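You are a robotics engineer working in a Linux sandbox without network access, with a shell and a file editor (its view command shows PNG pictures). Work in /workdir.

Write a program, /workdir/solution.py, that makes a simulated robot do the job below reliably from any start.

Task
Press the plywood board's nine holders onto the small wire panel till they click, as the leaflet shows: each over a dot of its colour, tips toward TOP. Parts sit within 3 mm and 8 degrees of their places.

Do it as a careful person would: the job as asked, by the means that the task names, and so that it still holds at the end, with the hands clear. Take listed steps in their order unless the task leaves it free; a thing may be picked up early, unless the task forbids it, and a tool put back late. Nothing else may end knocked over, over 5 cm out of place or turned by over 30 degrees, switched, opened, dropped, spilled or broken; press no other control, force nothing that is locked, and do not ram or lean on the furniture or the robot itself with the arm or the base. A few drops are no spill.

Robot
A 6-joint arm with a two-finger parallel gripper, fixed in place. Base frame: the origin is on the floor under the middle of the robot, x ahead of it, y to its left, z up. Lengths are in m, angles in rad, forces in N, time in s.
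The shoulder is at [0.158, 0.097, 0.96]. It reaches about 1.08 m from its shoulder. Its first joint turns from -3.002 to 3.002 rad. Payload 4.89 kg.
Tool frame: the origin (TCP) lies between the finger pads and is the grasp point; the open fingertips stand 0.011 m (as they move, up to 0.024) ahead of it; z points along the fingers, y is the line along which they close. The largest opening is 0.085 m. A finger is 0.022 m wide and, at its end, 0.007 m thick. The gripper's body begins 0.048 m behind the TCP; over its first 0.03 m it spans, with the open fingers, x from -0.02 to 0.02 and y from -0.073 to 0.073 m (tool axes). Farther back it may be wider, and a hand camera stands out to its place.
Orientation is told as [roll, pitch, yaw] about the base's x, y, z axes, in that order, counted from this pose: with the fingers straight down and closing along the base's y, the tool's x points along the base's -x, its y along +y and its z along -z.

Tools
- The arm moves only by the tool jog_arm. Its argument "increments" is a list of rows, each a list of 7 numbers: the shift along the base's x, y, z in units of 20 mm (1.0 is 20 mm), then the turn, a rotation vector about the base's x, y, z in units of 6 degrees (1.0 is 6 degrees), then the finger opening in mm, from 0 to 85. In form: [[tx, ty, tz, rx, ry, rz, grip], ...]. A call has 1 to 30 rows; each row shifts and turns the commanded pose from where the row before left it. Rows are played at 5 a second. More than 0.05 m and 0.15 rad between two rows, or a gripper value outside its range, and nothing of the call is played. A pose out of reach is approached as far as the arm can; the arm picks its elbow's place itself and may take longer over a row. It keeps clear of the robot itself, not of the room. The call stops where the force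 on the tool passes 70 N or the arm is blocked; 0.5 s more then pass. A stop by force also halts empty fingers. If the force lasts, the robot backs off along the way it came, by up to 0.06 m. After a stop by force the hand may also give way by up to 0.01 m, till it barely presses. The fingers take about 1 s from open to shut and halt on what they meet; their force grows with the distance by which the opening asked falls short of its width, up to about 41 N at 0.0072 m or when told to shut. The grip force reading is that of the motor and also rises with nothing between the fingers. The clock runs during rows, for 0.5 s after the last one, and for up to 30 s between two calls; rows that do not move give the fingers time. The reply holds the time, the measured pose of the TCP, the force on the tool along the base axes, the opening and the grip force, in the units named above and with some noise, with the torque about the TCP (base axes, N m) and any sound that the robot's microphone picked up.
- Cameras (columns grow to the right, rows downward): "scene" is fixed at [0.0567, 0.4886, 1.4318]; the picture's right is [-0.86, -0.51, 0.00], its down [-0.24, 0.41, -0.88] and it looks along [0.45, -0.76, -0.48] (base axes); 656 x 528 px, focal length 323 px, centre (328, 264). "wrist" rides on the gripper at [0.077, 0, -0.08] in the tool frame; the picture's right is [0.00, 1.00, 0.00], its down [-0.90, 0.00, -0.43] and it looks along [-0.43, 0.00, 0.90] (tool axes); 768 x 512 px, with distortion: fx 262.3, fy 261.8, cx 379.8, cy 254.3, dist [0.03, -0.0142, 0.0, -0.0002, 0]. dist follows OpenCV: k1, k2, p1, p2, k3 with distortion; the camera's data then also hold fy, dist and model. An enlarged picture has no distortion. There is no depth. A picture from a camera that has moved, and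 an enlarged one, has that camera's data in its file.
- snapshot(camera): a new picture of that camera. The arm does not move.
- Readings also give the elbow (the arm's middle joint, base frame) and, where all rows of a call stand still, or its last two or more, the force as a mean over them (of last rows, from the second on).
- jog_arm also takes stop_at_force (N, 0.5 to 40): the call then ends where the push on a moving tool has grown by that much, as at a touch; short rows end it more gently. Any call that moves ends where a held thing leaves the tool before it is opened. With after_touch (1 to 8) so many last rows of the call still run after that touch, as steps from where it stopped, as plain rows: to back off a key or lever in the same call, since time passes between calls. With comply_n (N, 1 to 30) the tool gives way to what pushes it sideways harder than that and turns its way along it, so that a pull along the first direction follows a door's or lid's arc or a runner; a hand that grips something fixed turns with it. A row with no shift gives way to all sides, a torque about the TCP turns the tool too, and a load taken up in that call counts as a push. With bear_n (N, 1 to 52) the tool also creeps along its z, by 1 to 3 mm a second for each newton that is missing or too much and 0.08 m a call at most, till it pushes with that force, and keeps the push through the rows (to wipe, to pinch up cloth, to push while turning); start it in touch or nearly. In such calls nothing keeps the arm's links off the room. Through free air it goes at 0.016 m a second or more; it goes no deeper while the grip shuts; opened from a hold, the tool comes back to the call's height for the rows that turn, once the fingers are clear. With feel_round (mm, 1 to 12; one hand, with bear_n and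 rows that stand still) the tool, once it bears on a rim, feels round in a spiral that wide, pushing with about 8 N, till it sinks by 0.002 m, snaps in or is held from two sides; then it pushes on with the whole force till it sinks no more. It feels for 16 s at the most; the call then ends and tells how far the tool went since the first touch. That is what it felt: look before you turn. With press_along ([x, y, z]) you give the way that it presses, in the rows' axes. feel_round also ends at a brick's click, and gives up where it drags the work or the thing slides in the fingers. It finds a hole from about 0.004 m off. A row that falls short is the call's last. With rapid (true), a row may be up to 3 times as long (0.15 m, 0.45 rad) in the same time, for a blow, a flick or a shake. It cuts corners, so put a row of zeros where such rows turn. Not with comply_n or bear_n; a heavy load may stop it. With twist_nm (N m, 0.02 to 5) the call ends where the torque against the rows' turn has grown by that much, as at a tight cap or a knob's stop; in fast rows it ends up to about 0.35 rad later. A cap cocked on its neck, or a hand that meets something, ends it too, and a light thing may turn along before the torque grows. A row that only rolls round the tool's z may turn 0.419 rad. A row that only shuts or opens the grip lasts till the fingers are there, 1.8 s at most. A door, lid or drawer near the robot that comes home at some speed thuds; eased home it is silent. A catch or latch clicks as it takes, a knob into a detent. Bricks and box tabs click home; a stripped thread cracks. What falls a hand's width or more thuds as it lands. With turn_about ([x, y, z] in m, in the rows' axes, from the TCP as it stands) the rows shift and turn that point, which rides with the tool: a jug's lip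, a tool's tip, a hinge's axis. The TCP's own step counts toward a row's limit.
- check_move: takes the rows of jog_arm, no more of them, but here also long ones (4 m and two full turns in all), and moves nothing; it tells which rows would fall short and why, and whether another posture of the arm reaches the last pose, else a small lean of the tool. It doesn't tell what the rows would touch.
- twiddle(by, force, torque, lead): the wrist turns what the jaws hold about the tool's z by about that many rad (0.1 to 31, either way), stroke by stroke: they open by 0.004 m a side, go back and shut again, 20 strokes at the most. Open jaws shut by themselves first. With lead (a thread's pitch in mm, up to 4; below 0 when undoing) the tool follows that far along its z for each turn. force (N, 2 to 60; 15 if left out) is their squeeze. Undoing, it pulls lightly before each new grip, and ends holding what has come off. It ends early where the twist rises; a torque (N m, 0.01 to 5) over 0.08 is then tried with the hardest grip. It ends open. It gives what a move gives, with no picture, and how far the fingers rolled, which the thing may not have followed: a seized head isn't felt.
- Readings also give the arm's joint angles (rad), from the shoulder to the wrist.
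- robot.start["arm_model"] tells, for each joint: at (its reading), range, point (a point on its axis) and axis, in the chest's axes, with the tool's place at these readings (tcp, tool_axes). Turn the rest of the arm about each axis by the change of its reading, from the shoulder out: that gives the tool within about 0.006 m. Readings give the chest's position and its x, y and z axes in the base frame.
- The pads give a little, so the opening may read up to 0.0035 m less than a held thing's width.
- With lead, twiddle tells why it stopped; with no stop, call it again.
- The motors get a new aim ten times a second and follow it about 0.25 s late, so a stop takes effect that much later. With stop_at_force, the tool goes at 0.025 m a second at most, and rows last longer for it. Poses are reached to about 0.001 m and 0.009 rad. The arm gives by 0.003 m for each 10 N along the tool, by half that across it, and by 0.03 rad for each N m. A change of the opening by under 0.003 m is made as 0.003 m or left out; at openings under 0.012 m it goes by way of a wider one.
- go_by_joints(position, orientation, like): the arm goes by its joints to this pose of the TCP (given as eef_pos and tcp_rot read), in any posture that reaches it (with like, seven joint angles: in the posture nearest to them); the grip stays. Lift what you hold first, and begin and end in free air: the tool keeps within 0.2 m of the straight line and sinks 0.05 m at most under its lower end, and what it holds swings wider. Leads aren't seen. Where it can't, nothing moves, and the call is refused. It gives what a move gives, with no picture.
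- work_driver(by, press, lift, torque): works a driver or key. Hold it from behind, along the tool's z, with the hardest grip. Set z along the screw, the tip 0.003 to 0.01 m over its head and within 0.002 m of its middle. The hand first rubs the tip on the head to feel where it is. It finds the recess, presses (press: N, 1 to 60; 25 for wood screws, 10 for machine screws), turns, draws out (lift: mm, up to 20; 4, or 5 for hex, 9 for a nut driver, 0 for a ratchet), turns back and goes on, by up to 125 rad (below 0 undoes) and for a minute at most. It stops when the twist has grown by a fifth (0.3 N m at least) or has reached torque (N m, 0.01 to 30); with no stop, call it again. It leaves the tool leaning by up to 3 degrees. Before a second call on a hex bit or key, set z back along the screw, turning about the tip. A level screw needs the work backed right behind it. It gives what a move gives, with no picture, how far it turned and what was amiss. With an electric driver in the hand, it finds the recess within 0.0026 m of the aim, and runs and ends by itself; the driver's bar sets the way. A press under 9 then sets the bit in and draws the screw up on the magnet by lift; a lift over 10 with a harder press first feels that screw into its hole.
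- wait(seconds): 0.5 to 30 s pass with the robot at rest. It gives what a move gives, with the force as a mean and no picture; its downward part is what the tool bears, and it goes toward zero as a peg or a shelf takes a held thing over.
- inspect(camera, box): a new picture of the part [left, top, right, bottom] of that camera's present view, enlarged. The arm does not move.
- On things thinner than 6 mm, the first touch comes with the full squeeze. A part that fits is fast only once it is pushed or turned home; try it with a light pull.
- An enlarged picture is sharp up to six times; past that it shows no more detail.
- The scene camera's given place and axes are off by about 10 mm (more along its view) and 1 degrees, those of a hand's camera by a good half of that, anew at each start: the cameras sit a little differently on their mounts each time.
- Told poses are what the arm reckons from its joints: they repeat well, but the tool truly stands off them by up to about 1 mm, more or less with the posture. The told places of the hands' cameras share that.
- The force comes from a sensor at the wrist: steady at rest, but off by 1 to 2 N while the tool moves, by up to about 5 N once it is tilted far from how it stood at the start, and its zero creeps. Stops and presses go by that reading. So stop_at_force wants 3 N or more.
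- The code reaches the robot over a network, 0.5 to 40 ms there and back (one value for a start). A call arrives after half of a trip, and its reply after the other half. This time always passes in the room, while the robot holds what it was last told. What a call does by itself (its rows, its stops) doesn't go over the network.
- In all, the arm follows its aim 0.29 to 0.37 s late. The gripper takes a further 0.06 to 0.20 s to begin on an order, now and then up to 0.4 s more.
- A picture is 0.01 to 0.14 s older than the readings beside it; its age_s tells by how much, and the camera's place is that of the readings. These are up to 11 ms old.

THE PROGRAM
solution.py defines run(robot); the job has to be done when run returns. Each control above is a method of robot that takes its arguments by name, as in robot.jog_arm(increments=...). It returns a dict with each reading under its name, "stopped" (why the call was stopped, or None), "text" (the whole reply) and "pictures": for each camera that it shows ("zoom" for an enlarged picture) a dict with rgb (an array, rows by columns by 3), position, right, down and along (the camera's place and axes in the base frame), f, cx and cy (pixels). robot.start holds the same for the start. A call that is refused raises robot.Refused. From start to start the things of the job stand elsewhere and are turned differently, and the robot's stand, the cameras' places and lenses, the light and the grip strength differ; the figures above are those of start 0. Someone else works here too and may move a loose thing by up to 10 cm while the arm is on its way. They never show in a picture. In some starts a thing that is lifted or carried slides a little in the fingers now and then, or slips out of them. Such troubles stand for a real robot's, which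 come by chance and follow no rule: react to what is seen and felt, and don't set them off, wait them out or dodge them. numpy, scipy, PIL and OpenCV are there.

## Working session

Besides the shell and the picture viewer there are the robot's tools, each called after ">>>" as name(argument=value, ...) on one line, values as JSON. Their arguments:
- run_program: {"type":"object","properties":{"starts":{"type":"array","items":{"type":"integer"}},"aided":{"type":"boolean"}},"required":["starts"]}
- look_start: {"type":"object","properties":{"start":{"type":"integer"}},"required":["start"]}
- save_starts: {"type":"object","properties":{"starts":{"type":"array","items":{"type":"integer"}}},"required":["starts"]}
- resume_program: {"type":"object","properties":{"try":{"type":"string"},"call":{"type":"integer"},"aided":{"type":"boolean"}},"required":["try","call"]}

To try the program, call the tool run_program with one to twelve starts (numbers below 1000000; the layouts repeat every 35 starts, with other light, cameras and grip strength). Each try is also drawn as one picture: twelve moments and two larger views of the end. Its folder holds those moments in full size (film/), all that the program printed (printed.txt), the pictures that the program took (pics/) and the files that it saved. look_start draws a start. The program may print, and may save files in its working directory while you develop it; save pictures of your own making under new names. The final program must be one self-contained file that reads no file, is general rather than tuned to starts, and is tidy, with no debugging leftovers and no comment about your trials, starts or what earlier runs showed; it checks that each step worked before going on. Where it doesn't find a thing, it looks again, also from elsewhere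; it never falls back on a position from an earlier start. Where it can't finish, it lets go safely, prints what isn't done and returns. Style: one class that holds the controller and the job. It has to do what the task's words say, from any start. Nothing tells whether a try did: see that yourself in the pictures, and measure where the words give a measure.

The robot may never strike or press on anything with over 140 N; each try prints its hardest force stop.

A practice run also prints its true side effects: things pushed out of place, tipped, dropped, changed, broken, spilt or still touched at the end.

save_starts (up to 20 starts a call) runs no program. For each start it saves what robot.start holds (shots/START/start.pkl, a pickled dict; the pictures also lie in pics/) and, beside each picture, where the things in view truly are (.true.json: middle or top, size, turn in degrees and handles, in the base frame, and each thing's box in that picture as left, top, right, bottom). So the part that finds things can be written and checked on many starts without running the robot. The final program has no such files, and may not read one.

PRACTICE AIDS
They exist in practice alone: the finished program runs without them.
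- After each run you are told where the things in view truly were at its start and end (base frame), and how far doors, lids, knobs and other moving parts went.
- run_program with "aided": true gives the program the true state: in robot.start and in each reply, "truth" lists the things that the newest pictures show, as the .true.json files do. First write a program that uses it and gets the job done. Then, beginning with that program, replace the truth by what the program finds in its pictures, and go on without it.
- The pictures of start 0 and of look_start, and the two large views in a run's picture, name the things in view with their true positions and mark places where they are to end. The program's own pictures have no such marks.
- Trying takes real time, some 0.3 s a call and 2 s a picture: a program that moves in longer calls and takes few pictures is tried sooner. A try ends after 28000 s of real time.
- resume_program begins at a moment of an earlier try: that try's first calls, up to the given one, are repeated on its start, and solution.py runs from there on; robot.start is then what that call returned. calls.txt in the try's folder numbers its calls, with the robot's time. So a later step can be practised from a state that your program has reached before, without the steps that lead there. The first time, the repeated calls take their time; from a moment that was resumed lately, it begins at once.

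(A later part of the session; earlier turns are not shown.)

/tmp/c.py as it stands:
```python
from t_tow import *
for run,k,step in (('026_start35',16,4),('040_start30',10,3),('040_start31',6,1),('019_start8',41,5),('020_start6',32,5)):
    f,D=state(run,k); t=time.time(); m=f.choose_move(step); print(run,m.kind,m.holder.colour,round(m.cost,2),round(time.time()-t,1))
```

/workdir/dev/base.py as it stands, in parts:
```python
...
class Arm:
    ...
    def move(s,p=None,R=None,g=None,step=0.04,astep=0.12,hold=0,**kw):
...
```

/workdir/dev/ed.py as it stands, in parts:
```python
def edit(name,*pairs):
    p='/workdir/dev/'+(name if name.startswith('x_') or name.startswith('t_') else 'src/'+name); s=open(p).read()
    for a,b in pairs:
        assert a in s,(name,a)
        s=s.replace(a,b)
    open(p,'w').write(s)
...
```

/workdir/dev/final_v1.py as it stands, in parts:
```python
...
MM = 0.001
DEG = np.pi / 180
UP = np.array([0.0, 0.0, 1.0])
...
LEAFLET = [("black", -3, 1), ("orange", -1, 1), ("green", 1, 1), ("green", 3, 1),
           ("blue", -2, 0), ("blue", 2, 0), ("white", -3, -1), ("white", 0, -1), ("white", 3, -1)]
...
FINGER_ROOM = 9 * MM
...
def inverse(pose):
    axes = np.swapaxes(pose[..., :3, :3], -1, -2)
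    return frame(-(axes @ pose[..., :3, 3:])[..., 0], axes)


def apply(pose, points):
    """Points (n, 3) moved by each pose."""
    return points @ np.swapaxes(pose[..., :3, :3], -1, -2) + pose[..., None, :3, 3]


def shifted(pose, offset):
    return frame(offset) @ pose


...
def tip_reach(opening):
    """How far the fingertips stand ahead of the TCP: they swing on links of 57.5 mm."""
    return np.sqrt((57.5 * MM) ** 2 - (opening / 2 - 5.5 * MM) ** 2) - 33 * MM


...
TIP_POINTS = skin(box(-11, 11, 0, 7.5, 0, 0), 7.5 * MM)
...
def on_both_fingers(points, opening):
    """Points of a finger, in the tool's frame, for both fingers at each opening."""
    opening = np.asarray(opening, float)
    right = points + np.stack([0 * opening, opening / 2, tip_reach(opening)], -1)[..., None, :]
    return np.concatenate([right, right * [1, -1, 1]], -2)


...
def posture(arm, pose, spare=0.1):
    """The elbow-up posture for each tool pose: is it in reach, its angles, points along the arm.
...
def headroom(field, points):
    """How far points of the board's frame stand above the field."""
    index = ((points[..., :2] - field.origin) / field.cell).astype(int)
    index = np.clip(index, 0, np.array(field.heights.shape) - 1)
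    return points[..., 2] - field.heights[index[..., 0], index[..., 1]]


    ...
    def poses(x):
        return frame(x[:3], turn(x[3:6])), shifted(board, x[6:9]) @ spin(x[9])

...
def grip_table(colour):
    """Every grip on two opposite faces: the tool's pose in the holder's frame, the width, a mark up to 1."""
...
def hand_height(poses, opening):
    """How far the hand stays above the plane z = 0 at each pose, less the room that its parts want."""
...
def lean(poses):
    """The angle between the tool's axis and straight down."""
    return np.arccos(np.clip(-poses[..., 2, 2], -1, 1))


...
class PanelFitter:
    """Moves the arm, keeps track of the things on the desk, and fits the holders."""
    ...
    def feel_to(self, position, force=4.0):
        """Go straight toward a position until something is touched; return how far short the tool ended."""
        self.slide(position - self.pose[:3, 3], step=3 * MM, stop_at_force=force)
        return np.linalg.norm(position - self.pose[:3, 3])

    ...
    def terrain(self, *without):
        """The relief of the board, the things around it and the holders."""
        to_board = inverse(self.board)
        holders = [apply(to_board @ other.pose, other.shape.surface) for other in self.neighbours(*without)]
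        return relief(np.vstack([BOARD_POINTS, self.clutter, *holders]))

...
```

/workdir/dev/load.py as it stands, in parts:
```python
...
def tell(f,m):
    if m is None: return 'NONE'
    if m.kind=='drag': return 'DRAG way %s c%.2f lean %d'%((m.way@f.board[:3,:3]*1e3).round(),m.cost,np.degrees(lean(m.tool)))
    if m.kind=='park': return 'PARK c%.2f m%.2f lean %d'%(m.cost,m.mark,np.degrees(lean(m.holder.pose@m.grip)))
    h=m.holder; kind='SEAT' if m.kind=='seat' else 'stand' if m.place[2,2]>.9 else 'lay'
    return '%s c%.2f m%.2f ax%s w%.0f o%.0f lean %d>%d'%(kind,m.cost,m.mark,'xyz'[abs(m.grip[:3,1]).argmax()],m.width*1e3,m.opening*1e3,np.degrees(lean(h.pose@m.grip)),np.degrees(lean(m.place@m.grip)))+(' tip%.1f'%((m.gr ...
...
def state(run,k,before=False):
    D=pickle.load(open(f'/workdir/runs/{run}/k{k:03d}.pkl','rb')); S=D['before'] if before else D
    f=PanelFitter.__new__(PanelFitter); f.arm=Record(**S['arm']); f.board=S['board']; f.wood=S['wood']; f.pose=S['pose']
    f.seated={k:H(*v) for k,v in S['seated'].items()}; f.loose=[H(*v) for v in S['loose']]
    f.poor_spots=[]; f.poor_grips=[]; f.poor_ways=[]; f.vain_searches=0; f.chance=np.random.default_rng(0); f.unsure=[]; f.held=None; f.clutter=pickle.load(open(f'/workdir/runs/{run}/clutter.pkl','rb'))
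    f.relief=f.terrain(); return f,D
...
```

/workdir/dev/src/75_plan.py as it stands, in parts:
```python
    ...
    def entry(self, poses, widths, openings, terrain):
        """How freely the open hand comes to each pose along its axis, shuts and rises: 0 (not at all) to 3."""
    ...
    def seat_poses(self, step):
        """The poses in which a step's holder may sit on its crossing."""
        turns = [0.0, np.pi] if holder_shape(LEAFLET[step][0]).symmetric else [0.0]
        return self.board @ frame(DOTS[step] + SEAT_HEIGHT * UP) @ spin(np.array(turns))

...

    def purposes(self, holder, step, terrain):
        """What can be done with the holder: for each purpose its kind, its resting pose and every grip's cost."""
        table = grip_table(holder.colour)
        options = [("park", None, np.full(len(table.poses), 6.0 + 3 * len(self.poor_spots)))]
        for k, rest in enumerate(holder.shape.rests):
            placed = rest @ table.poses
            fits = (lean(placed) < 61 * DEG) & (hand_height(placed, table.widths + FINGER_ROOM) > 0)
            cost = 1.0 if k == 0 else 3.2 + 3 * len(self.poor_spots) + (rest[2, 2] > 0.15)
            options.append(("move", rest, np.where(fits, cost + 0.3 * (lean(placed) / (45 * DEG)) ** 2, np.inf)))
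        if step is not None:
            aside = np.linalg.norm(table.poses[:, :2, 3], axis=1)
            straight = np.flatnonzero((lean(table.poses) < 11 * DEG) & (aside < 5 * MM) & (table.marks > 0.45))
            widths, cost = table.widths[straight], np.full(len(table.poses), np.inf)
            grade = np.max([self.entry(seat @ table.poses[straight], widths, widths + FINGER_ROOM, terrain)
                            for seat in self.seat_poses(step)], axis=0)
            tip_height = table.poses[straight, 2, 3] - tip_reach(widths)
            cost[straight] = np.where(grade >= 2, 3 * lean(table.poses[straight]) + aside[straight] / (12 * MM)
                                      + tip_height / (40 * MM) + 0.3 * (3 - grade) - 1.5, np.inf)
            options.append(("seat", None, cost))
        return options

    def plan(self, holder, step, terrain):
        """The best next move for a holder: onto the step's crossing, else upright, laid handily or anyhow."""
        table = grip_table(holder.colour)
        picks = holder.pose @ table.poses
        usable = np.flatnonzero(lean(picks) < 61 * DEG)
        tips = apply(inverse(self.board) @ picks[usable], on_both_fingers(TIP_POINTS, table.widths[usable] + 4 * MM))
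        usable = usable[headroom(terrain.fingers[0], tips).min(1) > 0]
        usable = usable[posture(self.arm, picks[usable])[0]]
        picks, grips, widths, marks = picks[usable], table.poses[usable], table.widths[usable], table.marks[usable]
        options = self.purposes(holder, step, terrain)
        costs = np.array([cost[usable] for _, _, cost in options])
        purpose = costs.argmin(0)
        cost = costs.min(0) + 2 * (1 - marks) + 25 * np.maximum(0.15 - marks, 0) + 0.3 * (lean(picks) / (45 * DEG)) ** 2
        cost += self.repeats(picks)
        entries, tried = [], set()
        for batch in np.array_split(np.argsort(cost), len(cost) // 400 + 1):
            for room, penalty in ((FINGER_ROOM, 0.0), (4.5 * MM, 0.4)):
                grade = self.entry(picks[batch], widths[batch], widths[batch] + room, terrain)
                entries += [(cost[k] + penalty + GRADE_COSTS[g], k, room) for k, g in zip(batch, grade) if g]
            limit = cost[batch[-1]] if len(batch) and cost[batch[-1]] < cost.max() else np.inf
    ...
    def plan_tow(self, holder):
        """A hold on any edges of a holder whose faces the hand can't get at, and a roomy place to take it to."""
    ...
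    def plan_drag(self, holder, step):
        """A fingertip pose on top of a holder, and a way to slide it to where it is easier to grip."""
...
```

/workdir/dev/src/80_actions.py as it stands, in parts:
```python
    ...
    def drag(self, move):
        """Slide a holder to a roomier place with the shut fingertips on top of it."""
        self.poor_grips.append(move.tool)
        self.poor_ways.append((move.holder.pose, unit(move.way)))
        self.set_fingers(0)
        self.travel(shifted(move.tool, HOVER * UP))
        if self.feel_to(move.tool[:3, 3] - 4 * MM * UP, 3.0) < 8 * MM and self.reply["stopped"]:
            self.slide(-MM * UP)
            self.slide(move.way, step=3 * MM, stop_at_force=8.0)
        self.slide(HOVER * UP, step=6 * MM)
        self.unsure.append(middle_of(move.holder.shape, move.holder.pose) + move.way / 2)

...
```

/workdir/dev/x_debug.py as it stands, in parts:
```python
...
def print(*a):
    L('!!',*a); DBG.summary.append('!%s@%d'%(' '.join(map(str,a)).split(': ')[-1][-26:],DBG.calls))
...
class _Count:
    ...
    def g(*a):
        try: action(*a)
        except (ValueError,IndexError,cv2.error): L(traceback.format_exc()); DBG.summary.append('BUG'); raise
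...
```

```bash
cd /workdir; cat dev/src/50_seeing.py
```

```text
# ---------------------------------------------------------------- finding the holders

def sections(boxes):
    """The corners of boxes, cut into lengths of at most 50 mm."""
    pieces = []
    for low, high in boxes:
        counts = np.ceil((high - low) / (50 * MM))
        pieces += [corners(low + np.array([k, k + 1]) * (high - low) / counts) for k in grid(*map(np.arange, counts))]
    return np.array(pieces)


RIM_PIECES, BRACKET_PIECES, BORDER_PIECES, WIRE_PIECES = map(sections, (WOOD[1:], BRACKETS, BORDER, WIRES))
PLYWOOD_PIECES, SHEET_PIECES = sections(WOOD[:1]), sections([box(-149, 149, -76, 76, 0, 1)])
DOT_PIECES = DOTS[:, None] + DOT_RADIUS * turn(np.outer(np.arange(16) * np.pi / 8, UP))[:, 0]
FIXTURE_PLANES = np.array([face_planes(corners(b)) for b in WOOD + BRACKETS + BORDER])


def paint(view, pose, pieces, grow=0):
    """The pixels that convex pieces cover, and those up to `grow` pixels away."""
    mask = np.zeros(view.rgb.shape[:2], np.uint8)
    for piece in pieces:
        pixels, depth = project(view, apply(pose, piece))
        if depth.min() > 5 * MM:
            cv2.fillConvexPoly(mask, cv2.convexHull(np.int32(pixels * 16)), 1, shift=4)
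    return cv2.dilate(mask, np.ones((2 * round(grow) + 1,) * 2, np.uint8)) > 0


def tints(rgb):
    """For each pixel its lightness, its red over green and its green over blue, as logarithms."""
    red, green, blue = np.moveaxis(np.log(blurred(rgb, 0.8) + 12), -1, 0)
    return np.stack([(red + green + blue) / 3, red - green, green - blue], -1)


def wood_tint(views, board):
    """The tint of the plywood beside the panel."""
    places = apply(board, grid(np.r_[-0.29:-0.16:0.008, 0.165:0.29:0.008], np.r_[-0.085:0.09:0.008], [0.0]))
    seen = [(view, project(view, places)[0]) for view in views]
    samples = [sample(tints(view.rgb), pixels[within(view, pixels)]) for view, pixels in seen]
    return np.median(np.vstack(samples), axis=0)


def sort_pixels(view, board, wood):
    """Give the view masks of the wood, of each holder's colour and of the things whose places are known."""
    light, red, yellow = np.moveaxis(tints(view.rgb) - wood, -1, 0)
    fingers = [on_both_fingers(corners(b), view.gap).reshape(2, 8, 3) for b in FINGER_BOXES + LINK_BOXES]
    view.hand = paint(view, view.tool, [*np.vstack(fingers), *sections(BODY_BOXES[:1])], view.focal / 130)
    woody = (abs(red) < 0.2) & (yellow > -0.13) & (yellow < 0.45) & ~view.hand
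    light -= np.median(light[woody]) if woody.mean() > 0.03 else 0.0
    grey = (red < 0.03) & (red > -0.3) & (yellow < -0.15) & (red + yellow > -0.75)
    view.colours = {"orange": (red + 0.12 * light > 0.18) & (yellow > 0.15), "green": (red < -0.35) & (yellow > 0.05),
                    "blue": (red < -0.35) & (yellow < -0.45), "white": grey & (light > -0.8)}
    coloured = view.colours["orange"] | view.colours["green"] | view.colours["blue"]
    view.colours["black"] = (grey & (light < -0.55)) | ((light < -1.55) & ~coloured)
    view.wood, view.shaded = woody & (light > -1.15), light < -0.4
    view.tawny = red + 0.5 * yellow + 0.15 * light > 0.08
    view.scale = view.focal / (view.pose[2, 3] - board[2, 3]) * MM
    view.rim, view.plywood = paint(view, board, RIM_PIECES), paint(view, board, PLYWOOD_PIECES)
    view.brackets, view.sheet = paint(view, board, BRACKET_PIECES, view.scale), paint(view, board, SHEET_PIECES)
    view.border = view.brackets | paint(view, board, BORDER_PIECES, view.scale)
    view.wires = paint(view, board, WIRE_PIECES, 0.6 * view.scale)
    view.dots = {colour: paint(view, board, DOT_PIECES[[step[0] == colour for step in LEAFLET]], view.scale)
                 for colour in NAMES}
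    view.tone = blurred(np.sqrt(view.rgb + 8.0), 1.0)
    paleness = light - 3.5 * (red + yellow)
    bare = view.sheet & grey & ~view.wires & ~view.border & ~view.hand & ~np.any(list(view.dots.values()), axis=0)
    paleness -= np.median(paleness[bare]) if bare.mean() > 0.02 else 1.0
    view.pale, view.dull = paleness > 0.22, (paleness < 0.1) & (paleness > -0.35)


def evidence(view, colour, known, off_board=False):
    """For each pixel: 1 if it shows a loose holder of this colour, -1 if there is none, else 0."""
    shown = view.colours[colour] & ~view.dots[colour]
    empty = view.wood & ~(view.plywood if off_board else view.rim) & ~view.rim
    if colour == "orange":
        empty &= ~view.tawny
    if colour == "black":
        shown &= ~view.brackets & ~(view.border & view.colours["white"])
    if colour == "white":
        shown &= (view.pale | ~view.sheet) & ~view.wires & ~view.border
    bare_sheet = view.sheet & view.colours["white"] & ~view.border
    empty |= bare_sheet & view.dull & ~view.wires if colour == "white" else bare_sheet
    for other in ("orange", "green", "blue"):
        empty |= view.dots[other] & view.colours[other] & (other != colour)
    unclear = view.hand.copy()
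    for holder in known:
        unclear |= paint(view, holder.pose, holder.shape.pieces, 0.3 * view.scale)
    mirrored = view.shaded & view.wood & (colour == "black")
    return np.select([unclear, shown, empty & mirrored, empty], [0, 1, -0.2, -1]).astype(np.float32)


def likely_places(views, maps, board, area):
    """Places in an area of the board's frame where the views agree on a patch of a holder's size."""
    cell = 2.5 * MM
    xs, ys = (np.arange(low, high, cell) for low, high in area.T)
    points = apply(board, grid(xs, ys, np.arange(-3, 28, 6) * MM))
    votes = []
    for view, marks in zip(views, maps):
        pixels = project(view, points)[0]
        votes.append(sample(marks, pixels) * within(view, pixels))
    yes, no = np.maximum(votes, 0).sum(0), np.maximum(np.negative(votes), 0).sum(0)
    solid = ((yes > 1.5) & (no < 0.25 * yes)).reshape(len(xs), len(ys), -1)
    depth = np.minimum(solid.sum(2), 3) / 3
    patch = ndimage.uniform_filter(depth, 6) - ndimage.uniform_filter(depth, 22)
    peaks = np.argwhere((patch == ndimage.maximum_filter(patch, 9)) & (patch > 0.15))
    places = []
    for i, j in sorted(peaks, key=lambda peak: -patch[tuple(peak)]):
        near = solid[max(i - 2, 0):i + 3, max(j - 2, 0):j + 3].sum((0, 1)) + 1e-3
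        place = np.array([xs[i], ys[j], np.average(np.arange(-3, 28, 6) * MM, weights=near)])
        if all(np.linalg.norm(place - other) > 12 * MM for other in places):
            places.append(place)
    return apply(board, np.reshape(places, (-1, 3)))


def leverage(view, points, pixels, normals, centre):
    """How far points move along normals in the picture when a body shifts and turns about its centre."""
    outward = dot(normals, pixels - view.centre)[..., None] / view.focal
    pull = np.concatenate([normals, -outward], -1) @ view.pose[:3, :3].T
    return np.concatenate([pull, np.cross(points - centre, pull)], -1)


def nudged(pose, centre, step):
    """The pose(s) shifted by step[:3] and turned by step[3:6] about the centre."""
    return frame(centre + step[..., :3], turn(step[..., 3:6])) @ frame(-centre) @ pose


def middle_of(shape, pose):
    return pose[:3, :3] @ shape.middle + pose[:3, 3]


def apart(shape, first, second):
    """How far a holder's corners lie from each other in two poses, at most."""
    return abs(apply(first, shape.corners) - apply(second, shape.corners)).max()


def trial_poses(shape, place):
    """Poses all round a place: lying on any side, propped up, upright and upside down."""
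    lying = Rotation.from_euler("zyz", grid(np.arange(0, 360, 45), [70, 90, 110], np.arange(0, 360, 40)), True)
    standing = Rotation.from_euler("zyz", grid([0], [0, 180], np.arange(0, 360, 30)), True)
    axes = np.concatenate([lying.as_matrix(), standing.as_matrix()])
    return np.concatenate([frame(place - axes @ anchor, axes) for anchor in (shape.weight_centre, 8 * MM * UP)])


def squeeze_in(shape, poses, views, maps, keep):
    """Move the poses till the holder lies within its colour in all views; return those that fit best."""
    fields = []
    for marks in maps:
        barred, unshown = (cv2.distanceTransform(np.uint8(mask), cv2.DIST_L2, 5) for mask in (marks < -0.5, marks <= 0))
        distance = blurred(0.7 * np.minimum(barred, 200) + 0.3 * np.minimum(unshown, 200), 1.0)
        fields.append(np.dstack([distance, *np.gradient(distance)[::-1]]))
    for round_ in range(15):
        points, centre = apply(poses, shape.probes), apply(poses, shape.middle[None])
        curvature, slope, cost = np.diag([1, 1, 1, 2e-4, 2e-4, 2e-4]) * 0.5, 0.0, 0.0
        for view, field in zip(views, fields):
            pixels, depth = project(view, points)
            values = sample(field, pixels) * within(view, pixels)[..., None]
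            miss = values[..., 0] * depth / view.focal
            rows = leverage(view, points, pixels, values[..., 1:], centre)
            weighted = np.swapaxes(rows / (1 + (miss[..., None] / (4 * MM)) ** 2), 1, 2)
            curvature, slope = curvature + weighted @ rows, slope + weighted @ miss[..., None]
            cost += np.minimum(miss, 3 * MM).mean(1)
        poses = nudged(poses, centre[:, 0], -1.3 * np.linalg.solve(curvature, slope)[..., 0])
        poses = poses[np.argsort(cost)[:max(keep, int(len(poses) * (1 if round_ < 3 else 0.8)))]]
    return poses


def distinct(shape, poses, count):
    """The first few poses that differ from each other."""
    poses, chosen = np.array(poses), []
    while len(poses) and len(chosen) < count:
        chosen.append(poses[0])
        twins = apply(poses[0] @ spin(np.array([0, np.pi * shape.symmetric])), shape.probes)
        poses = poses[abs(apply(poses, shape.probes)[:, None] - twins).max((2, 3)).min(1) > 4 * MM]
    return chosen


def edge_search(view, points, directions, reach, offset):
    """Look across predicted edges: their pixels and normals, the way to the best edge near, and strengths."""
    pixels, depth = project(view, points)
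    along = unit(project(view, points + 0.1 * MM * directions)[0] - pixels)
    normals = along[:, ::-1] * [1, -1]
    pixel_size = depth.mean() / view.focal
    count = int(2 * reach / pixel_size) + 2
    steps = np.arange(-count, count + 1) / 2
    line = (pixels + offset / pixel_size)[:, None] + normals[:, None] * steps[:, None]
    profile = sum(sample(view.tone, line + k * along[:, None]) for k in (-1.5, 0, 1.5)) / 3
    strength = 2 * np.linalg.norm(np.gradient(profile, axis=1), axis=2)
    peak = (strength[:, 1:-1] >= strength[:, :-2]) & (strength[:, 1:-1] >= strength[:, 2:])
    merit = strength[:, 1:-1] * peak * np.exp(-(steps[1:-1] * pixel_size / reach) ** 2)
    best = merit.argmax(1)
    return pixels, normals, steps[1:-1][best] * pixel_size, merit[np.arange(len(best)), best]


def visible_edges(shape, pose, view, board, others):
    """Points on the holder's edges that the view can show, and the edges' directions."""
    eye = view.pose[:3, 3]
    own_eye = apply(inverse(pose), eye[None])[0]
    seen = ~blocked(shape.planes, shape.edges, own_eye) & (abs(shape.directions @ unit(own_eye)) < 0.95)
    points, directions = apply(pose, shape.edges[seen]), shape.directions[seen] @ pose[:3, :3].T
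    pixels = project(view, points)[0]
    seen = within(view, pixels, 4) & (sample(np.uint8(view.hand), pixels) == 0)
    for planes, place in [(FIXTURE_PLANES, shifted(board, -MM * UP))] + [(o.shape.planes, o.pose) for o in others]:
        seen &= ~blocked(planes, apply(inverse(place), points), apply(inverse(place), eye[None])[0])
    return points[seen], directions[seen]


def snap_to_edges(shape, pose, views, board, others, reaches, stiffness=np.zeros((6, 6))):
    """Refine a pose on the edges in the views; also return the share of its edges that they show.

    The stiffness ties the pose to where it began.  Of several views each may be a little off.
    """
    size = 6 + 2 * len(views)
    prior = np.diag(np.r_[np.zeros(6), np.full(size - 6, 3.0 if len(views) > 1 else 1e6)])
    prior[:6, :6] = stiffness
    damping = np.diag(np.r_[0.05, 0.05, 0.05, 1e-5, 1e-5, 1e-5, np.zeros(size - 6)])
    moved, support = np.zeros(size), 0.0
    for reach in reaches:
        centre, rows, misses, strengths = middle_of(shape, pose), [], [], []
        for k, view in enumerate(views):
            points, directions = visible_edges(shape, pose, view, board, others)
            if len(points) > 10:
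                own = slice(6 + 2 * k, 8 + 2 * k)
                pixels, normals, miss, strength = edge_search(view, points, directions, reach, moved[own])
                row = np.zeros((len(points), size))
                row[:, :6], row[:, own] = leverage(view, points, pixels, normals, centre), normals
                rows.append(row), misses.append(miss), strengths.append(np.minimum(strength / 0.5, 1))
        if not rows:
            return pose, 0.0
        rows, misses, strengths, step = np.vstack(rows), np.hstack(misses), np.hstack(strengths), np.zeros(size)
        for _ in range(4):
            weighted = rows.T * strengths / (1 + ((misses - rows @ step) / (reach / 3)) ** 2)
            step = np.linalg.solve(weighted @ rows + prior + damping, weighted @ misses - prior @ moved)
        pose, moved = nudged(pose, centre, step), moved + step
        support = np.mean(strengths * np.exp(-((misses - rows @ step) / (0.6 * MM)) ** 2))
    return pose, support


def overlap(shape, pose, views, maps):
    """How well the holder's outline matches its colour's patches: 1 if perfectly."""
    gain = area = 0.0
    for view, marks in zip(views, maps):
        covered = paint(view, pose, shape.pieces)
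        width = 2 * round(1.2 * view.scale) + 1
        around = cv2.dilate(np.uint8(covered), np.ones((2 * width + 1,) * 2, np.uint8)) > 0
        around &= ~ndimage.binary_fill_holes(covered)
        gain += (marks[covered].sum() - np.maximum(marks[around], 0).sum()) / view.scale ** 2
        area += (0.3 * covered.sum() + 0.7 * abs(marks[covered]).sum()) / view.scale ** 2
    return gain / (area + 1e-6)


def off_the_ground(shape, pose, board):
    """A penalty for a pose that floats above the board and the desk, or sinks into them."""
    gap = headroom(BARE_BOARD, apply(inverse(board) @ pose, shape.edges))
    return float(np.clip((max(gap.min(), -np.percentile(gap, 4)) - 1.5 * MM) / (20 * MM), 0, 0.25))


def cropped(view, place, radius):
    """The part of a view around a place."""
    pixel, depth = project(view, place)
    low, high = (np.maximum(pixel + sign * radius * view.focal / depth, 0).astype(int) for sign in (-1, 1))
    window = np.s_[low[1]:high[1], low[0]:high[0]]

    def cut(value):
        if isinstance(value, dict):
            return {key: cut(item) for key, item in value.items()}
        return value[window] if np.shape(value)[:2] == view.rgb.shape[:2] else value

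    return Record(**{**cut(vars(view)), "centre": view.centre - low})


def on_plywood(board, place):
    return bool((abs(apply(inverse(board), place[None])[0, :2] - [0.0, 0.004]) < [0.294, 0.094]).all())


def on_crossing(board, place):
    """The upright poses on the wire crossing under a place; none if it lies off the panel."""
    cell = np.round(apply(inverse(board), place[None])[0, :2] / PITCH)
    turns = np.arange(4 if (abs(cell) <= [3, 1]).all() else 0) * np.pi / 2
    return [board @ frame([*cell * PITCH, SEAT_HEIGHT + MM]) @ spin(angle) for angle in turns]


def fit_holder(colour, place, views, board, known, thorough):
    """The holder of this colour that best explains the views around a place."""
    shape = holder_shape(colour)
    views = [cropped(view, place, shape.height + 12 * MM) for view in views if within(view, project(view, place)[0], 8)]
    others = [h for h in known if np.linalg.norm(h.pose[:3, 3] - place) < 0.11]
    maps = [evidence(view, colour, others, not on_plywood(board, place)) for view in views]
    best = np.argsort([-(marks > 0).sum() / view.scale for view, marks in zip(views, maps)])[:4]
    views, maps = [views[k] for k in best], [maps[k] for k in best]
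    if len(views) < 2:
        return None
    poses = distinct(shape, squeeze_in(shape, trial_poses(shape, place), views, maps, 250), 40)
    poses.sort(key=lambda pose: off_the_ground(shape, pose, board) - overlap(shape, pose, views, maps))
    turned = squeeze_in(shape, poses[0] @ spin(np.arange(1, 4) * np.pi / 2), views, maps, 3)

    def best_of(starts):
        fits = []
        for start in starts:
            pose, support = snap_to_edges(shape, start, views, board, others, np.array([2.5, 2.0, 1.5, 1.1, 0.9]) * MM)
            score = support + overlap(shape, pose, views, maps) - off_the_ground(shape, pose, board)
            fits.append(Record(colour=colour, shape=shape, pose=pose, support=support, score=score))
        return max(fits, key=lambda fit: fit.score + fit.support)

    fit = best_of([*distinct(shape, [*poses[:7], *turned], 10), *on_crossing(board, place)])
    if not thorough or fit.score < 0.5:
        return fit
    if fit.support < 0.75:
        fit = best_of([fit.pose, *poses[7:]])
    if fit.support < 0.75:
        tumbled = frame(shape.middle, Rotation.create_group("O").as_matrix()) @ frame(-shape.middle)
        fit = best_of(distinct(shape, [fit.pose, *fit.pose @ tumbled], 24))
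    steps = np.diag([3 * MM] * 3 + [15 * DEG] * 3)
    before = 0.0
    while before + 0.015 < fit.support < 0.8:
        before = fit.support
        fit = best_of([fit.pose, *nudged(fit.pose, middle_of(shape, fit.pose), np.vstack([steps, -steps]))])
    return fit


def distance_to(holder, place):
    return np.linalg.norm(apply(holder.pose, holder.shape.edges) - place, axis=1).min()


def find_holders(views, board, area, known, thorough=False):
    """The holders that the views show in an area of the board's frame, and doubtful ones."""
    found, doubtful = [], []
    for colour in ("green", "orange", "blue", "white", "black"):
        maps = [evidence(view, colour, known + found) for view in views]
        for place in likely_places(views, maps, board, area)[:10]:
            if all(distance_to(holder, place) > 7 * MM for holder in found if holder.colour == colour):
                fit = fit_holder(colour, place, views, board, known + found, thorough)
                if fit:
                    (found if fit.score > 1.2 or (fit.support > 0.75 and fit.score > 0.9) else doubtful).append(fit)
    return found, doubtful


# ---------------------------------------------------------------- measuring in a single view

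def tied(direction):
    """A stiffness that keeps a pose from moving along a direction which one view can't judge."""
    stiffness = np.diag([0.05, 0.05, 0.05, 4e-4, 4e-4, 4e-4])
    stiffness[:3, :3] += 8 * np.outer(direction, direction)
    return stiffness


def sight(view, board, holder, pose, others, slides=None, direction=None):
    """Where a view shows a holder that is expected at a pose, or moved from there by one of some slides."""
    shape, centre = holder.shape, middle_of(holder.shape, pose)
    ray = unit(centre - view.pose[:3, 3])
    if slides is None:
        across = unit(np.cross(ray, view.pose[:3, :2].T))
        slides = np.pad(grid([-MM, 0, MM], [-MM, 0, MM]) @ across, ((0, 0), (0, 3)))
    stiffness = tied(ray if direction is None else direction)
    fits = [snap_to_edges(shape, start, [view], board, others, np.array([1.2, 0.9, 0.7]) * MM, stiffness)
            for start in nudged(pose, centre, slides)]
    marks = evidence(view, holder.colour, others, True)
    fits = [Record(pose=pose, support=support, score=support + 0.5 * overlap(shape, pose, [view], [marks]))
            for pose, support in sorted(fits, key=lambda fit: -fit[1])[:8]]
    return max(fits, key=lambda fit: fit.score)


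def sight_in_hand(view, board, holder):
    """Where a view shows the held holder, which may have slid and turned between the pads."""
    expected = view.tool @ holder.in_hand
    x, y, z = view.tool[:3, :3].T
    best = sight(view, board, holder, expected, [])
    sunk = dot(middle_of(holder.shape, best.pose) - middle_of(holder.shape, expected), z)
    if sunk > 0.7 * MM:  # one view can't tell a slide from a shift across the fingers; a slide is likelier
        best = sight(view, board, holder, expected, [], np.outer([2, 3, 4], np.r_[sunk * z, 0, 0, 0]), x)
    for angles, doubt in (([0], 0.06), (np.arange(-28, 29, 4) * DEG, 0.12)):
        if best.support < 0.88 - doubt:
            shift, angle = grid(np.arange(-6, 16, 1.5) * MM, angles).T
            slid = sight(view, board, holder, expected, [], np.hstack([np.outer(shift, z), np.outer(angle, y)]), x)
            best = slid if slid.score > best.score + doubt else best
    return best


def sight_wires(view, board, holders, crossing):
    """The board's pose as the wires around a crossing show it, and how clearly they show."""
    along_x = grid(np.arange(-140, 141, 2.5) * MM, np.arange(-1, 2) * PITCH, [11.5 * MM])
    along_y = grid(np.arange(-3, 4) * PITCH, np.arange(-68, 69, 2.5) * MM, [8.5 * MM])
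    middles, directions = np.vstack([along_x, along_y]), np.repeat(np.eye(3)[:2], [len(along_x), len(along_y)], 0)
    aside = 1.5 * MM * unit(np.cross(directions, apply(inverse(board), view.pose[None, :3, 3]) - middles))
    wires = Record(edges=np.vstack([middles + aside, middles - aside]), directions=np.vstack([directions] * 2),
                   planes=FIXTURE_PLANES, middle=crossing + 10 * MM * UP)
    stiffness = np.diag([0.05, 0.05, 0.5, 10.0, 10.0, 1e-3])
    fits = [snap_to_edges(wires, start, [view], board, holders, np.array([1.2, 0.8, 0.6]) * MM, stiffness)
            for start in shifted(board, grid(*[np.arange(-2, 3, 2) * MM] * 2, [0.0]))]
    return max(fits, key=lambda fit: fit[1])


# ---------------------------------------------------------------- the other things on the desk

def beside_board(points, margin):
    """Which points of the board's frame lie behind the board or beyond its ends."""
    return ((abs(points[:, 0]) > 0.3 + margin) | (points[:, 1] > 0.104 + margin)) & (points[:, 1] > -0.1)


def tall_things(views, board):
    """Points on tall things, in the board's frame, from three views taken side by side."""
    eye = views[0].pose[:3, 3]
    right = unit(views[2].pose[:3, 3] - eye)
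    down = unit(np.cross(views[0].pose[:3, 2], right))
    level = Record(pose=frame(eye, np.stack([right, down, np.cross(right, down)], -1)),
                   focal=views[0].focal, centre=views[0].centre)
    ways = rays(level, np.dstack(np.indices(views[0].rgb.shape[:2])[::-1]))
    images = [sample(view.rgb, project(view, view.pose[:3, 3] + ways)[0]) for view in views]
    matcher = cv2.StereoSGBM_create(0, 96, 5, P1=600, P2=4800, disp12MaxDiff=1, uniquenessRatio=15,
                                    speckleWindowSize=400, speckleRange=1, mode=cv2.STEREO_SGBM_MODE_HH)
    rough, fine = (level.focal * np.linalg.norm(views[k].pose[:3, 3] - eye)
                   / np.maximum(matcher.compute(images[0], images[k]) / 16, 1) for k in (1, 2))
    agreed = ndimage.binary_opening((abs(rough - fine) < 0.05 * fine) & (fine < 1.0), iterations=2)
    points = apply(inverse(board), eye + ways[agreed] * fine[agreed, None])
    return points[(points[:, 2] > 35 * MM) & beside_board(points, 25 * MM)]


def count_views(views, masks, board, points):
    """For points beside the board: how many views show them, and how many of these within their masks."""
    seen = clear = 0
    for view, mask in zip(views, masks):
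        pixels = project(view, apply(board, points))[0]
        shown = within(view, pixels) & (sample(np.uint8(view.hand), pixels) == 0) & beside_board(points, 4 * MM)
        seen, clear = seen + shown, clear + shown * sample(np.float32(mask & ~view.hand), pixels)
    return seen, clear


def flat_patches(seen, clear):
    """Masks of the large patches of the desk whose outline is the same in all views, as that of a card is."""
    patches, count = ndimage.label((seen >= 2) & (clear < 0.5))
    distance, nearest = ndimage.distance_transform_edt(patches == 0, return_indices=True)
    around = patches[tuple(nearest)] * ((distance > 4) & (distance < 8) & (seen >= 2))
    area, border, disputed = (np.bincount(labels.ravel(), minlength=count + 1)
                              for labels in (patches, around, around * (clear < seen - 0.5)))
    return [patches == label for label in np.flatnonzero((area > 2000) & (disputed < 0.22 * border)) if label]


def low_things(views, board, holders):
    """Points, in the board's frame, on top of the space around it through which no view shows wood or a card."""
    free = [np.any([view.wood, view.plywood, view.rim,
                    *(paint(view, h.pose, h.shape.pieces, 3 * view.scale) for h in holders)], axis=0) for view in views]
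    xs, ys = np.arange(-0.45, 0.45, MM), np.arange(-0.1, 0.25, MM)
    columns = grid(xs, ys, [-7 * MM])
    counts = np.reshape(count_views(views, free, board, columns), (2, len(xs), len(ys)))
    cards = [columns[patch.ravel()] for patch in flat_patches(*counts)]
    free = [mask | paint(view, board, cards, 4 * view.scale) for view, mask in zip(views, free)]
    tops, rising = np.full(len(columns), np.nan), np.flatnonzero(beside_board(columns, 4 * MM))
    for level in range(8):
        seen, clear = count_views(views, free, board, columns[rising] + level * 4 * MM * UP)
        solid = (seen >= 2) & (clear < 0.5)
        tops[rising[solid]] = (level + 1) * 4 * MM
        rising = rising[solid | (level < 3)]  # the lowest levels may overhang, as a scale's plate does
    return np.vstack([(columns + np.outer(tops, UP))[np.isfinite(tops)], *cards])
```

```bash
cd /workdir; python3 - <<'E'
import sys; sys.path.insert(0,'dev')
from ed import *
edit('75_plan.py',('''    def purposes(self, holder, step, terrain):
        """What can be done with the holder: for each purpose its kind, its resting pose and every grip's cost."""
        table = grip_table(holder.colour)
        options = [("park", None, np.full(len(table.poses), 6.0 + 3 * len(self.poor_spots)))]
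        for k, rest in enumerate(holder.shape.rests):
            placed = rest @ table.poses
            fits = (lean(placed) < 61 * DEG) & (hand_height(placed, table.widths + FINGER_ROOM) > 0)
''','''    def purposes(self, holder, grips, widths, marks, step, terrain):
        """What can be done with the holder: for each purpose its kind, its resting pose and every grip's cost."""
        options = [("park", None, np.full(len(grips), 6.0 + 3 * len(self.poor_spots)))]
        for k, rest in enumerate(holder.shape.rests):
            placed = rest @ grips
            fits = (lean(placed) < 61 * DEG) & (hand_height(placed, widths + FINGER_ROOM) > 0)
'''),('''            aside = np.linalg.norm(table.poses[:, :2, 3], axis=1)
            straight = np.flatnonzero((lean(table.poses) < 11 * DEG) & (aside < 5 * MM) & (table.marks > 0.45))
            widths, cost = table.widths[straight], np.full(len(table.poses), np.inf)
            grade = np.max([self.entry(seat @ table.poses[straight], widths, widths + FINGER_ROOM, terrain)
                            for seat in self.seat_poses(step)], axis=0)
            tip_height = table.poses[straight, 2, 3] - tip_reach(widths)
            cost[straight] = np.where(grade >= 2, 3 * lean(table.poses[straight]) + aside[straight] / (12 * MM)
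''','''            aside, cost = np.linalg.norm(grips[:, :2, 3], axis=1), np.full(len(grips), np.inf)
            straight = np.flatnonzero((lean(grips) < 11 * DEG) & (aside < 5 * MM) & (marks > 0.45))
            grips, widths = grips[straight], widths[straight]
            grade = np.max([self.entry(seat @ grips, widths, widths + FINGER_ROOM, terrain)
                            for seat in self.seat_poses(step)], axis=0)
            tip_height = grips[:, 2, 3] - tip_reach(widths)
            cost[straight] = np.where(grade >= 2, 3 * lean(grips) + aside[straight] / (12 * MM)
'''),('''        picks = holder.pose @ table.poses
        usable = np.flatnonzero(lean(picks) < 61 * DEG)
        tips = apply(inverse(self.board) @ picks[usable], on_both_fingers(TIP_POINTS, table.widths[usable] + 4 * MM))
        usable = usable[headroom(terrain.fingers[0], tips).min(1) > 0]
        usable = usable[posture(self.arm, picks[usable])[0]]
        picks, grips, widths, marks = picks[usable], table.poses[usable], table.widths[usable], table.marks[usable]
        options = self.purposes(holder, step, terrain)
        costs = np.array([cost[usable] for _, _, cost in options])
''','''        grips, widths, marks = self.likely_grips(holder, terrain)
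        picks, options = holder.pose @ grips, self.purposes(holder, grips, widths, marks, step, terrain)
        costs = np.array([cost for _, _, cost in options])
'''),('''else upright, laid handily or anyhow."""
        table = grip_table(holder.colour)
''','''else upright, laid handily or anyhow."""
'''),('''    def purposes(self, holder, grips''','''    def likely_grips(self, holder, terrain):
        """The grips from above that are within reach and leave the fingertips room, their widths and marks."""
        table, usable = grip_table(holder.colour), []
        from_above = np.flatnonzero(-table.poses[:, :3, 2] @ holder.pose[2, :3] > np.cos(61 * DEG))
        for part in np.array_split(from_above, 8):
            picks = holder.pose @ table.poses[part]
            tips = apply(inverse(self.board) @ picks, on_both_fingers(TIP_POINTS, table.widths[part] + 4 * MM))
            free = headroom(terrain.fingers[0], tips).min(1) > 0
            usable += list(part[free][posture(self.arm, picks[free])[0]])
        return table.poses[usable], table.widths[usable], table.marks[usable]

    def purposes(self, holder, grips'''))
edit('80_actions.py',('self.feel_to(move.tool[:3, 3] - 4 * MM * UP, 3.0) < 8 * MM','self.feel_to(move.tool[:3, 3] - 7 * MM * UP, 3.0) < 11 * MM'))
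E
python3 dev/build.py dev/x_debug.py dev/x_slip.py dev/x_watch.py dev/x_quit.py; cd dev; export OMP_NUM_THREADS=1 PYTHONPATH=.:$PYTHONPATH; python3 /tmp/c.py | sed -n 9,11p; cat > /tmp/e.py <<'E'
from load import *
import final_v1 as V
same=0; ta=tb=0
for run,k in (('040_start31',0),('040_start30',0),('042_start35',0),('020_start6',32)):
    f,D=state(run,k); g=V.PanelFitter.__new__(V.PanelFitter); g.__dict__.update(f.__dict__)
    for h in f.loose:
        step=[s[0] for s in LEAFLET].index(h.colour); t=f.terrain(h); grip_table(h.colour); V.grip_table(h.colour)
        t0=time.time(); a=tell(f,f.plan(h,step,t)); t1=time.time(); b=tell(g,g.plan(h,step,t)); ta+=t1-t0; tb+=time.time()-t1
        if a!=b: print(a,b)
        same+=a==b
print(same,ta,tb)
h=f.loose[0]; h.pose=shifted(h.pose,[1.,0,0]); print(f.plan(h,5,t),f.plan_tow(h),f.plan_drag(h,5))
E
python3 /tmp/e.py
```

```text
plan [82, 122] (204, 243)
tow [77, 117] (241, 243)
drag [77, 117] (241, 243)
31 25.89550232887268 56.513978481292725
None None None
```

>>> run_program(starts=[6,9,8,11], aided=true)

```text
start 6: the program ran to its end; ended at 1906 s after 1073 calls; force stops 0; side effects: wp blue5 is still touched; picture: runs/043_start6/film.png
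truly, at the start (base frame, m): caliper sleeve middle [0.792, 0.22, 0.878], turned 160.0 degrees; pliers fork middle [0.829, -0.29, 0.877], turned 98.0 degrees; long clip hook middle [0.786, 0.292, 0.875], turned 81.0 degrees; long clip hook middle [0.92, -0.124, 0.868], turned 82.0 degrees; pen loop middle [0.741, -0.234, 0.878], turned -49.0 degrees; pen loop middle [0.875, 0.208, 0.878], turned -12.0 degrees; short clip hook middle [0.8, 0.26, 0.878], turned 50.0 degrees; short clip hook middle [0.787, -0.282, 0.878], turned 164.0 degrees; small wire panel middle [0.801, -0.02, 0.879], turned -90.0 degrees; tool panel project board middle [0.805, -0.02, 0.876], turned -90.0 degrees
truly, at the end (base frame, m): caliper sleeve middle [0.836, 0.091, 0.891], turned 91.0 degrees; pliers fork middle [0.836, 0.017, 0.9], turned -89.0 degrees; long clip hook middle [0.837, -0.056, 0.904], turned -89.0 degrees; long clip hook middle [0.838, -0.129, 0.903], turned -90.0 degrees; pen loop middle [0.799, 0.047, 0.898], turned -89.0 degrees; pen loop middle [0.816, 0.072, 0.903], turned -38.0 degrees; short clip hook middle [0.8, 0.26, 0.878], turned 50.0 degrees; short clip hook middle [0.787, -0.282, 0.878], turned 164.0 degrees; short clip hook middle [0.808, -0.215, 0.878], turned -115.0 degrees; small wire panel middle [0.799, -0.02, 0.885], turned -89.0 degrees; tool panel project board middle [0.805, -0.02, 0.876], turned -90.0 degrees; thick printed peg middle [0.955, 0.055, 0.875], turned -90.0 degrees; index card middle [0.98, 0.235, 0.861], turned -94.0 degrees; printed test cube middle [1.06, -0.035, 0.87], turned -75.0 degrees; printed base plate middle [1.085, 0.215, 0.866], turned -86.0 degrees; index card middle [0.985, 0.385, 0.861], turned -87.0 degrees
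truly, parts that move: bench scale tare button slides from 0 (shut) to 2 (open) mm: -0 at the start, -0 to -0 on the way, -0 at the end; print bed slides from -32 (shut) to 32 (open) mm: -0 at the start, -0 to -0 on the way, -0 at the end; printer carriage slides from -55 (shut) to 30 (open) mm: -0 at the start, -0 to -0 on the way, -0 at the end
seated 5 real 2191 calls 1073 rss 446 blau blaS !slip@111 blaS oral orau oraS !slip@237 orau W oraS greu greS !slip@353 grel W !der is caught on the wires@385 grel W !slip@409 grel greu greS !slip@484 greu greS ~ grel grel greu ~ !lid too far in the fingers@638 !PARK@638 ! holder was to be put down@654 !BY TOUCH@654 greu greS !slip@718 grel W greu greS bluu bluS !slip@874 !TOP PRESS@883 blul bluu bluS !slip@980 bluK bluK !o way to grip the pen loop@1021 bluD bluK bluT W CRASH <run_path>.Abort: panel moved [-0.1 -1.4 15.9] call 1073

start 9: the program ran to its end; ended at 2394 s after 1424 calls; force stops 0; side effects: none; picture: runs/043_start9/film.png
truly, at the start (base frame, m): caliper sleeve middle [0.9, 0.253, 0.878], turned 9.0 degrees; pliers fork middle [0.931, -0.155, 0.879], turned 41.0 degrees; long clip hook middle [0.806, 0.231, 0.877], turned -64.0 degrees; long clip hook middle [0.847, -0.246, 0.878], turned -54.0 degrees; pen loop middle [0.743, -0.177, 0.869], turned 9.0 degrees; pen loop middle [0.854, 0.358, 0.87], turned 8.0 degrees; short clip hook middle [0.853, 0.209, 0.878], turned 60.0 degrees; short clip hook middle [0.775, -0.23, 0.878], turned 83.0 degrees; short clip hook middle [0.836, -0.199, 0.878], turned -179.0 degrees
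truly, at the end (base frame, m): caliper sleeve middle [0.887, 0.14, 0.884], turned 90.0 degrees; pliers fork middle [0.887, 0.067, 0.894], turned -90.0 degrees; long clip hook middle [0.887, -0.006, 0.9], turned -90.0 degrees; long clip hook middle [0.887, -0.079, 0.9], turned -90.0 degrees; pen loop middle [0.851, -0.042, 0.889], turned 90.0 degrees; pen loop middle [0.851, 0.104, 0.889], turned 90.0 degrees; short clip hook middle [0.814, -0.079, 0.888], turned -90.0 degrees; short clip hook middle [0.814, 0.031, 0.888], turned -90.0 degrees; short clip hook middle [0.814, 0.14, 0.888], turned -90.0 degrees; small wire panel middle [0.851, 0.031, 0.879], turned -90.0 degrees; tool panel project board middle [0.855, 0.03, 0.876], turned -90.0 degrees; printed hook middle [1.031, 0.034, 0.864], turned -140.0 degrees; bench scale tare button middle [1.029, -0.205, 0.879], slid to -0.0 (shut 0.0, open 0.002); thick printed peg middle [1.005, 0.105, 0.875], turned -90.0 degrees; filament scrap middle [1.033, -0.278, 0.861], turned -60.0 degrees; printed peg middle [1.02, 0.155, 0.875], turned -90.0 degrees
truly, parts that move: bench scale tare button slides from 0 (shut) to 2 (open) mm: -0 at the start, -0 to -0 on the way, -0 at the end; printer print button slides from 0 (shut) to 2 (open) mm: -0 at the start, -0 to -0 on the way, -0 at the end; printer file button slides from 0 (shut) to 2 (open) mm: -0 at the start, -0 to -0 on the way, -0 at the end
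seated 9 real 2704 calls 1424 rss 433 blau blaS !slip@110 !TOP PRESS@119 oral orau oraS !slip@214 oraS W grel greu greS !slip@337 greu W greS grel greu greS !slip@491 grel greu greS bluu bluS !slip@645 bluu W bluS blul bluu bluS !slip@800 blul bluu bluS whiu whiS !slip@952 whil W whiu whiS whiu whiS !slip@1105 whil W whiu whiS whil whiu whiS !slip@1301 whil W whiu whiS ! holders are pressed home.@1424

start 8: the program ran to its end; ended at 2184 s after 1328 calls; force stops 0; side effects: none; picture: runs/043_start8/film.png
truly, at the start (base frame, m): caliper sleeve middle [0.809, 0.4, 0.869], turned -174.0 degrees; pliers fork middle [0.727, -0.102, 0.877], turned -178.0 degrees; long clip hook middle [0.794, 0.271, 0.877], turned 162.0 degrees; long clip hook middle [0.761, -0.199, 0.878], turned -76.0 degrees; pen loop middle [0.847, -0.119, 0.878], turned 171.0 degrees; pen loop middle [0.843, 0.296, 0.878], turned 71.0 degrees; short clip hook middle [0.692, 0.042, 0.869], turned -90.0 degrees; short clip hook middle [0.81, -0.104, 0.878], turned 32.0 degrees; short clip hook middle [0.694, 0.001, 0.869], turned -93.0 degrees; small wire panel middle [0.801, 0.08, 0.879], turned -90.0 degrees; tool panel project board middle [0.805, 0.08, 0.876], turned -90.0 degrees
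truly, at the end (base frame, m): caliper sleeve middle [0.837, 0.19, 0.884], turned -90.0 degrees; pliers fork middle [0.837, 0.117, 0.894], turned -90.0 degrees; long clip hook middle [0.837, -0.029, 0.9], turned -90.0 degrees; long clip hook middle [0.837, 0.044, 0.9], turned -90.0 degrees; pen loop middle [0.801, 0.153, 0.889], turned 90.0 degrees; pen loop middle [0.801, 0.007, 0.889], turned -90.0 degrees; short clip hook middle [0.764, 0.08, 0.888], turned -90.0 degrees; short clip hook middle [0.764, 0.19, 0.888], turned -89.0 degrees; short clip hook middle [0.764, -0.029, 0.888], turned -90.0 degrees; small wire panel middle [0.801, 0.08, 0.879], turned -90.0 degrees; tool panel project board middle [0.805, 0.08, 0.876], turned -90.0 degrees; bench scale tare button middle [0.979, -0.155, 0.879], slid to -0.0 (shut 0.0, open 0.002); printed hook middle [0.981, 0.084, 0.864], turned -140.0 degrees; thick printed peg middle [0.955, 0.155, 0.875], turned -90.0 degrees; filament scrap middle [0.983, -0.228, 0.861], turned -60.0 degrees; printed peg middle [0.97, 0.205, 0.875], turned -90.0 degrees
truly, parts that move: bench scale tare button slides from 0 (shut) to 2 (open) mm: -0 at the start, -0 to -0 on the way, -0 at the end
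seated 9 real 2449 calls 1328 rss 429 blal blau blaS !slip@138 blal W blau blaS oral orau oraS !slip@357 !TOP PRESS@366 greu greS !slip@433 !PARK@433 ~ !de out between the fingers@436 !BY TOUCH@436 greS ~ greu !slip@517 grel greu greS !slip@604 greu W greS blul bluu bluS !slip@753 blul W bluu bluS blul bluu bluS !slip@938 blul W bluu bluS whil !slip@1051 whiS !slip@1082 whiS W whil !slip@1143 whiu W whiS whil !slip@1234 whiu W whiS ! holders are pressed home.@1328

start 11: the program ran to its end; ended at 1868 s after 1124 calls; force stops 0; side effects: none; picture: runs/043_start11/film.png
truly, at the start (base frame, m): caliper sleeve middle [0.821, 0.303, 0.869], turned -60.0 degrees; pliers fork middle [0.965, -0.245, 0.876], turned -87.0 degrees; long clip hook middle [0.848, 0.23, 0.877], turned 154.0 degrees; long clip hook middle [0.974, -0.089, 0.868], turned -73.0 degrees; pen loop middle [0.869, -0.215, 0.878], turned -83.0 degrees; pen loop middle [0.859, 0.155, 0.878], turned -109.0 degrees; short clip hook middle [0.785, 0.18, 0.878], turned 97.0 degrees; short clip hook middle [0.909, -0.195, 0.878], turned 169.0 degrees; short clip hook middle [0.738, -0.151, 0.869], turned -75.0 degrees; small wire panel middle [0.851, -0.02, 0.879], turned -90.0 degrees
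truly, at the end (base frame, m): caliper sleeve middle [0.887, 0.089, 0.884], turned 90.0 degrees; pliers fork middle [0.887, 0.016, 0.894], turned -90.0 degrees; long clip hook middle [0.887, -0.057, 0.9], turned -90.0 degrees; long clip hook middle [0.887, -0.13, 0.9], turned -90.0 degrees; pen loop middle [0.851, 0.053, 0.889], turned 90.0 degrees; pen loop middle [0.851, -0.093, 0.889], turned 90.0 degrees; short clip hook middle [0.814, 0.089, 0.888], turned -90.0 degrees; short clip hook middle [0.814, -0.02, 0.888], turned -89.0 degrees; short clip hook middle [0.814, -0.13, 0.888], turned -90.0 degrees; small wire panel middle [0.851, -0.02, 0.879], turned -90.0 degrees; tool panel project board middle [0.855, -0.02, 0.876], turned -90.0 degrees; printed hook middle [1.031, -0.016, 0.864], turned -140.0 degrees; bench scale tare button middle [1.029, -0.255, 0.879], slid to -0.0 (shut 0.0, open 0.002); thick printed peg middle [1.005, 0.055, 0.875], turned -90.0 degrees; filament scrap middle [1.033, -0.328, 0.861], turned -60.0 degrees; printed peg middle [1.02, 0.105, 0.875], turned -90.0 degrees
truly, parts that move: bench scale tare button slides from 0 (shut) to 2 (open) mm: -0 at the start, -0 to -0 on the way, -0 at the end
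seated 9 real 2060 calls 1124 rss 391 blal blau blaS !slip@138 blaS W orau oraS !slip@227 !TOP PRESS@236 greu greS !slip@303 greS grel !slip@362 greu greS bluu bluS !slip@487 blul W bluu !slip@538 bluu bluS bluu bluS !slip@654 blul W bluu !slip@712 bluu bluS whiu whiS !slip@824 whiu W whiS whil whiu whiS !slip@978 !TOP PRESS@987 whil !slip@1028 whiu W whiS ! holders are pressed home.@1124
```

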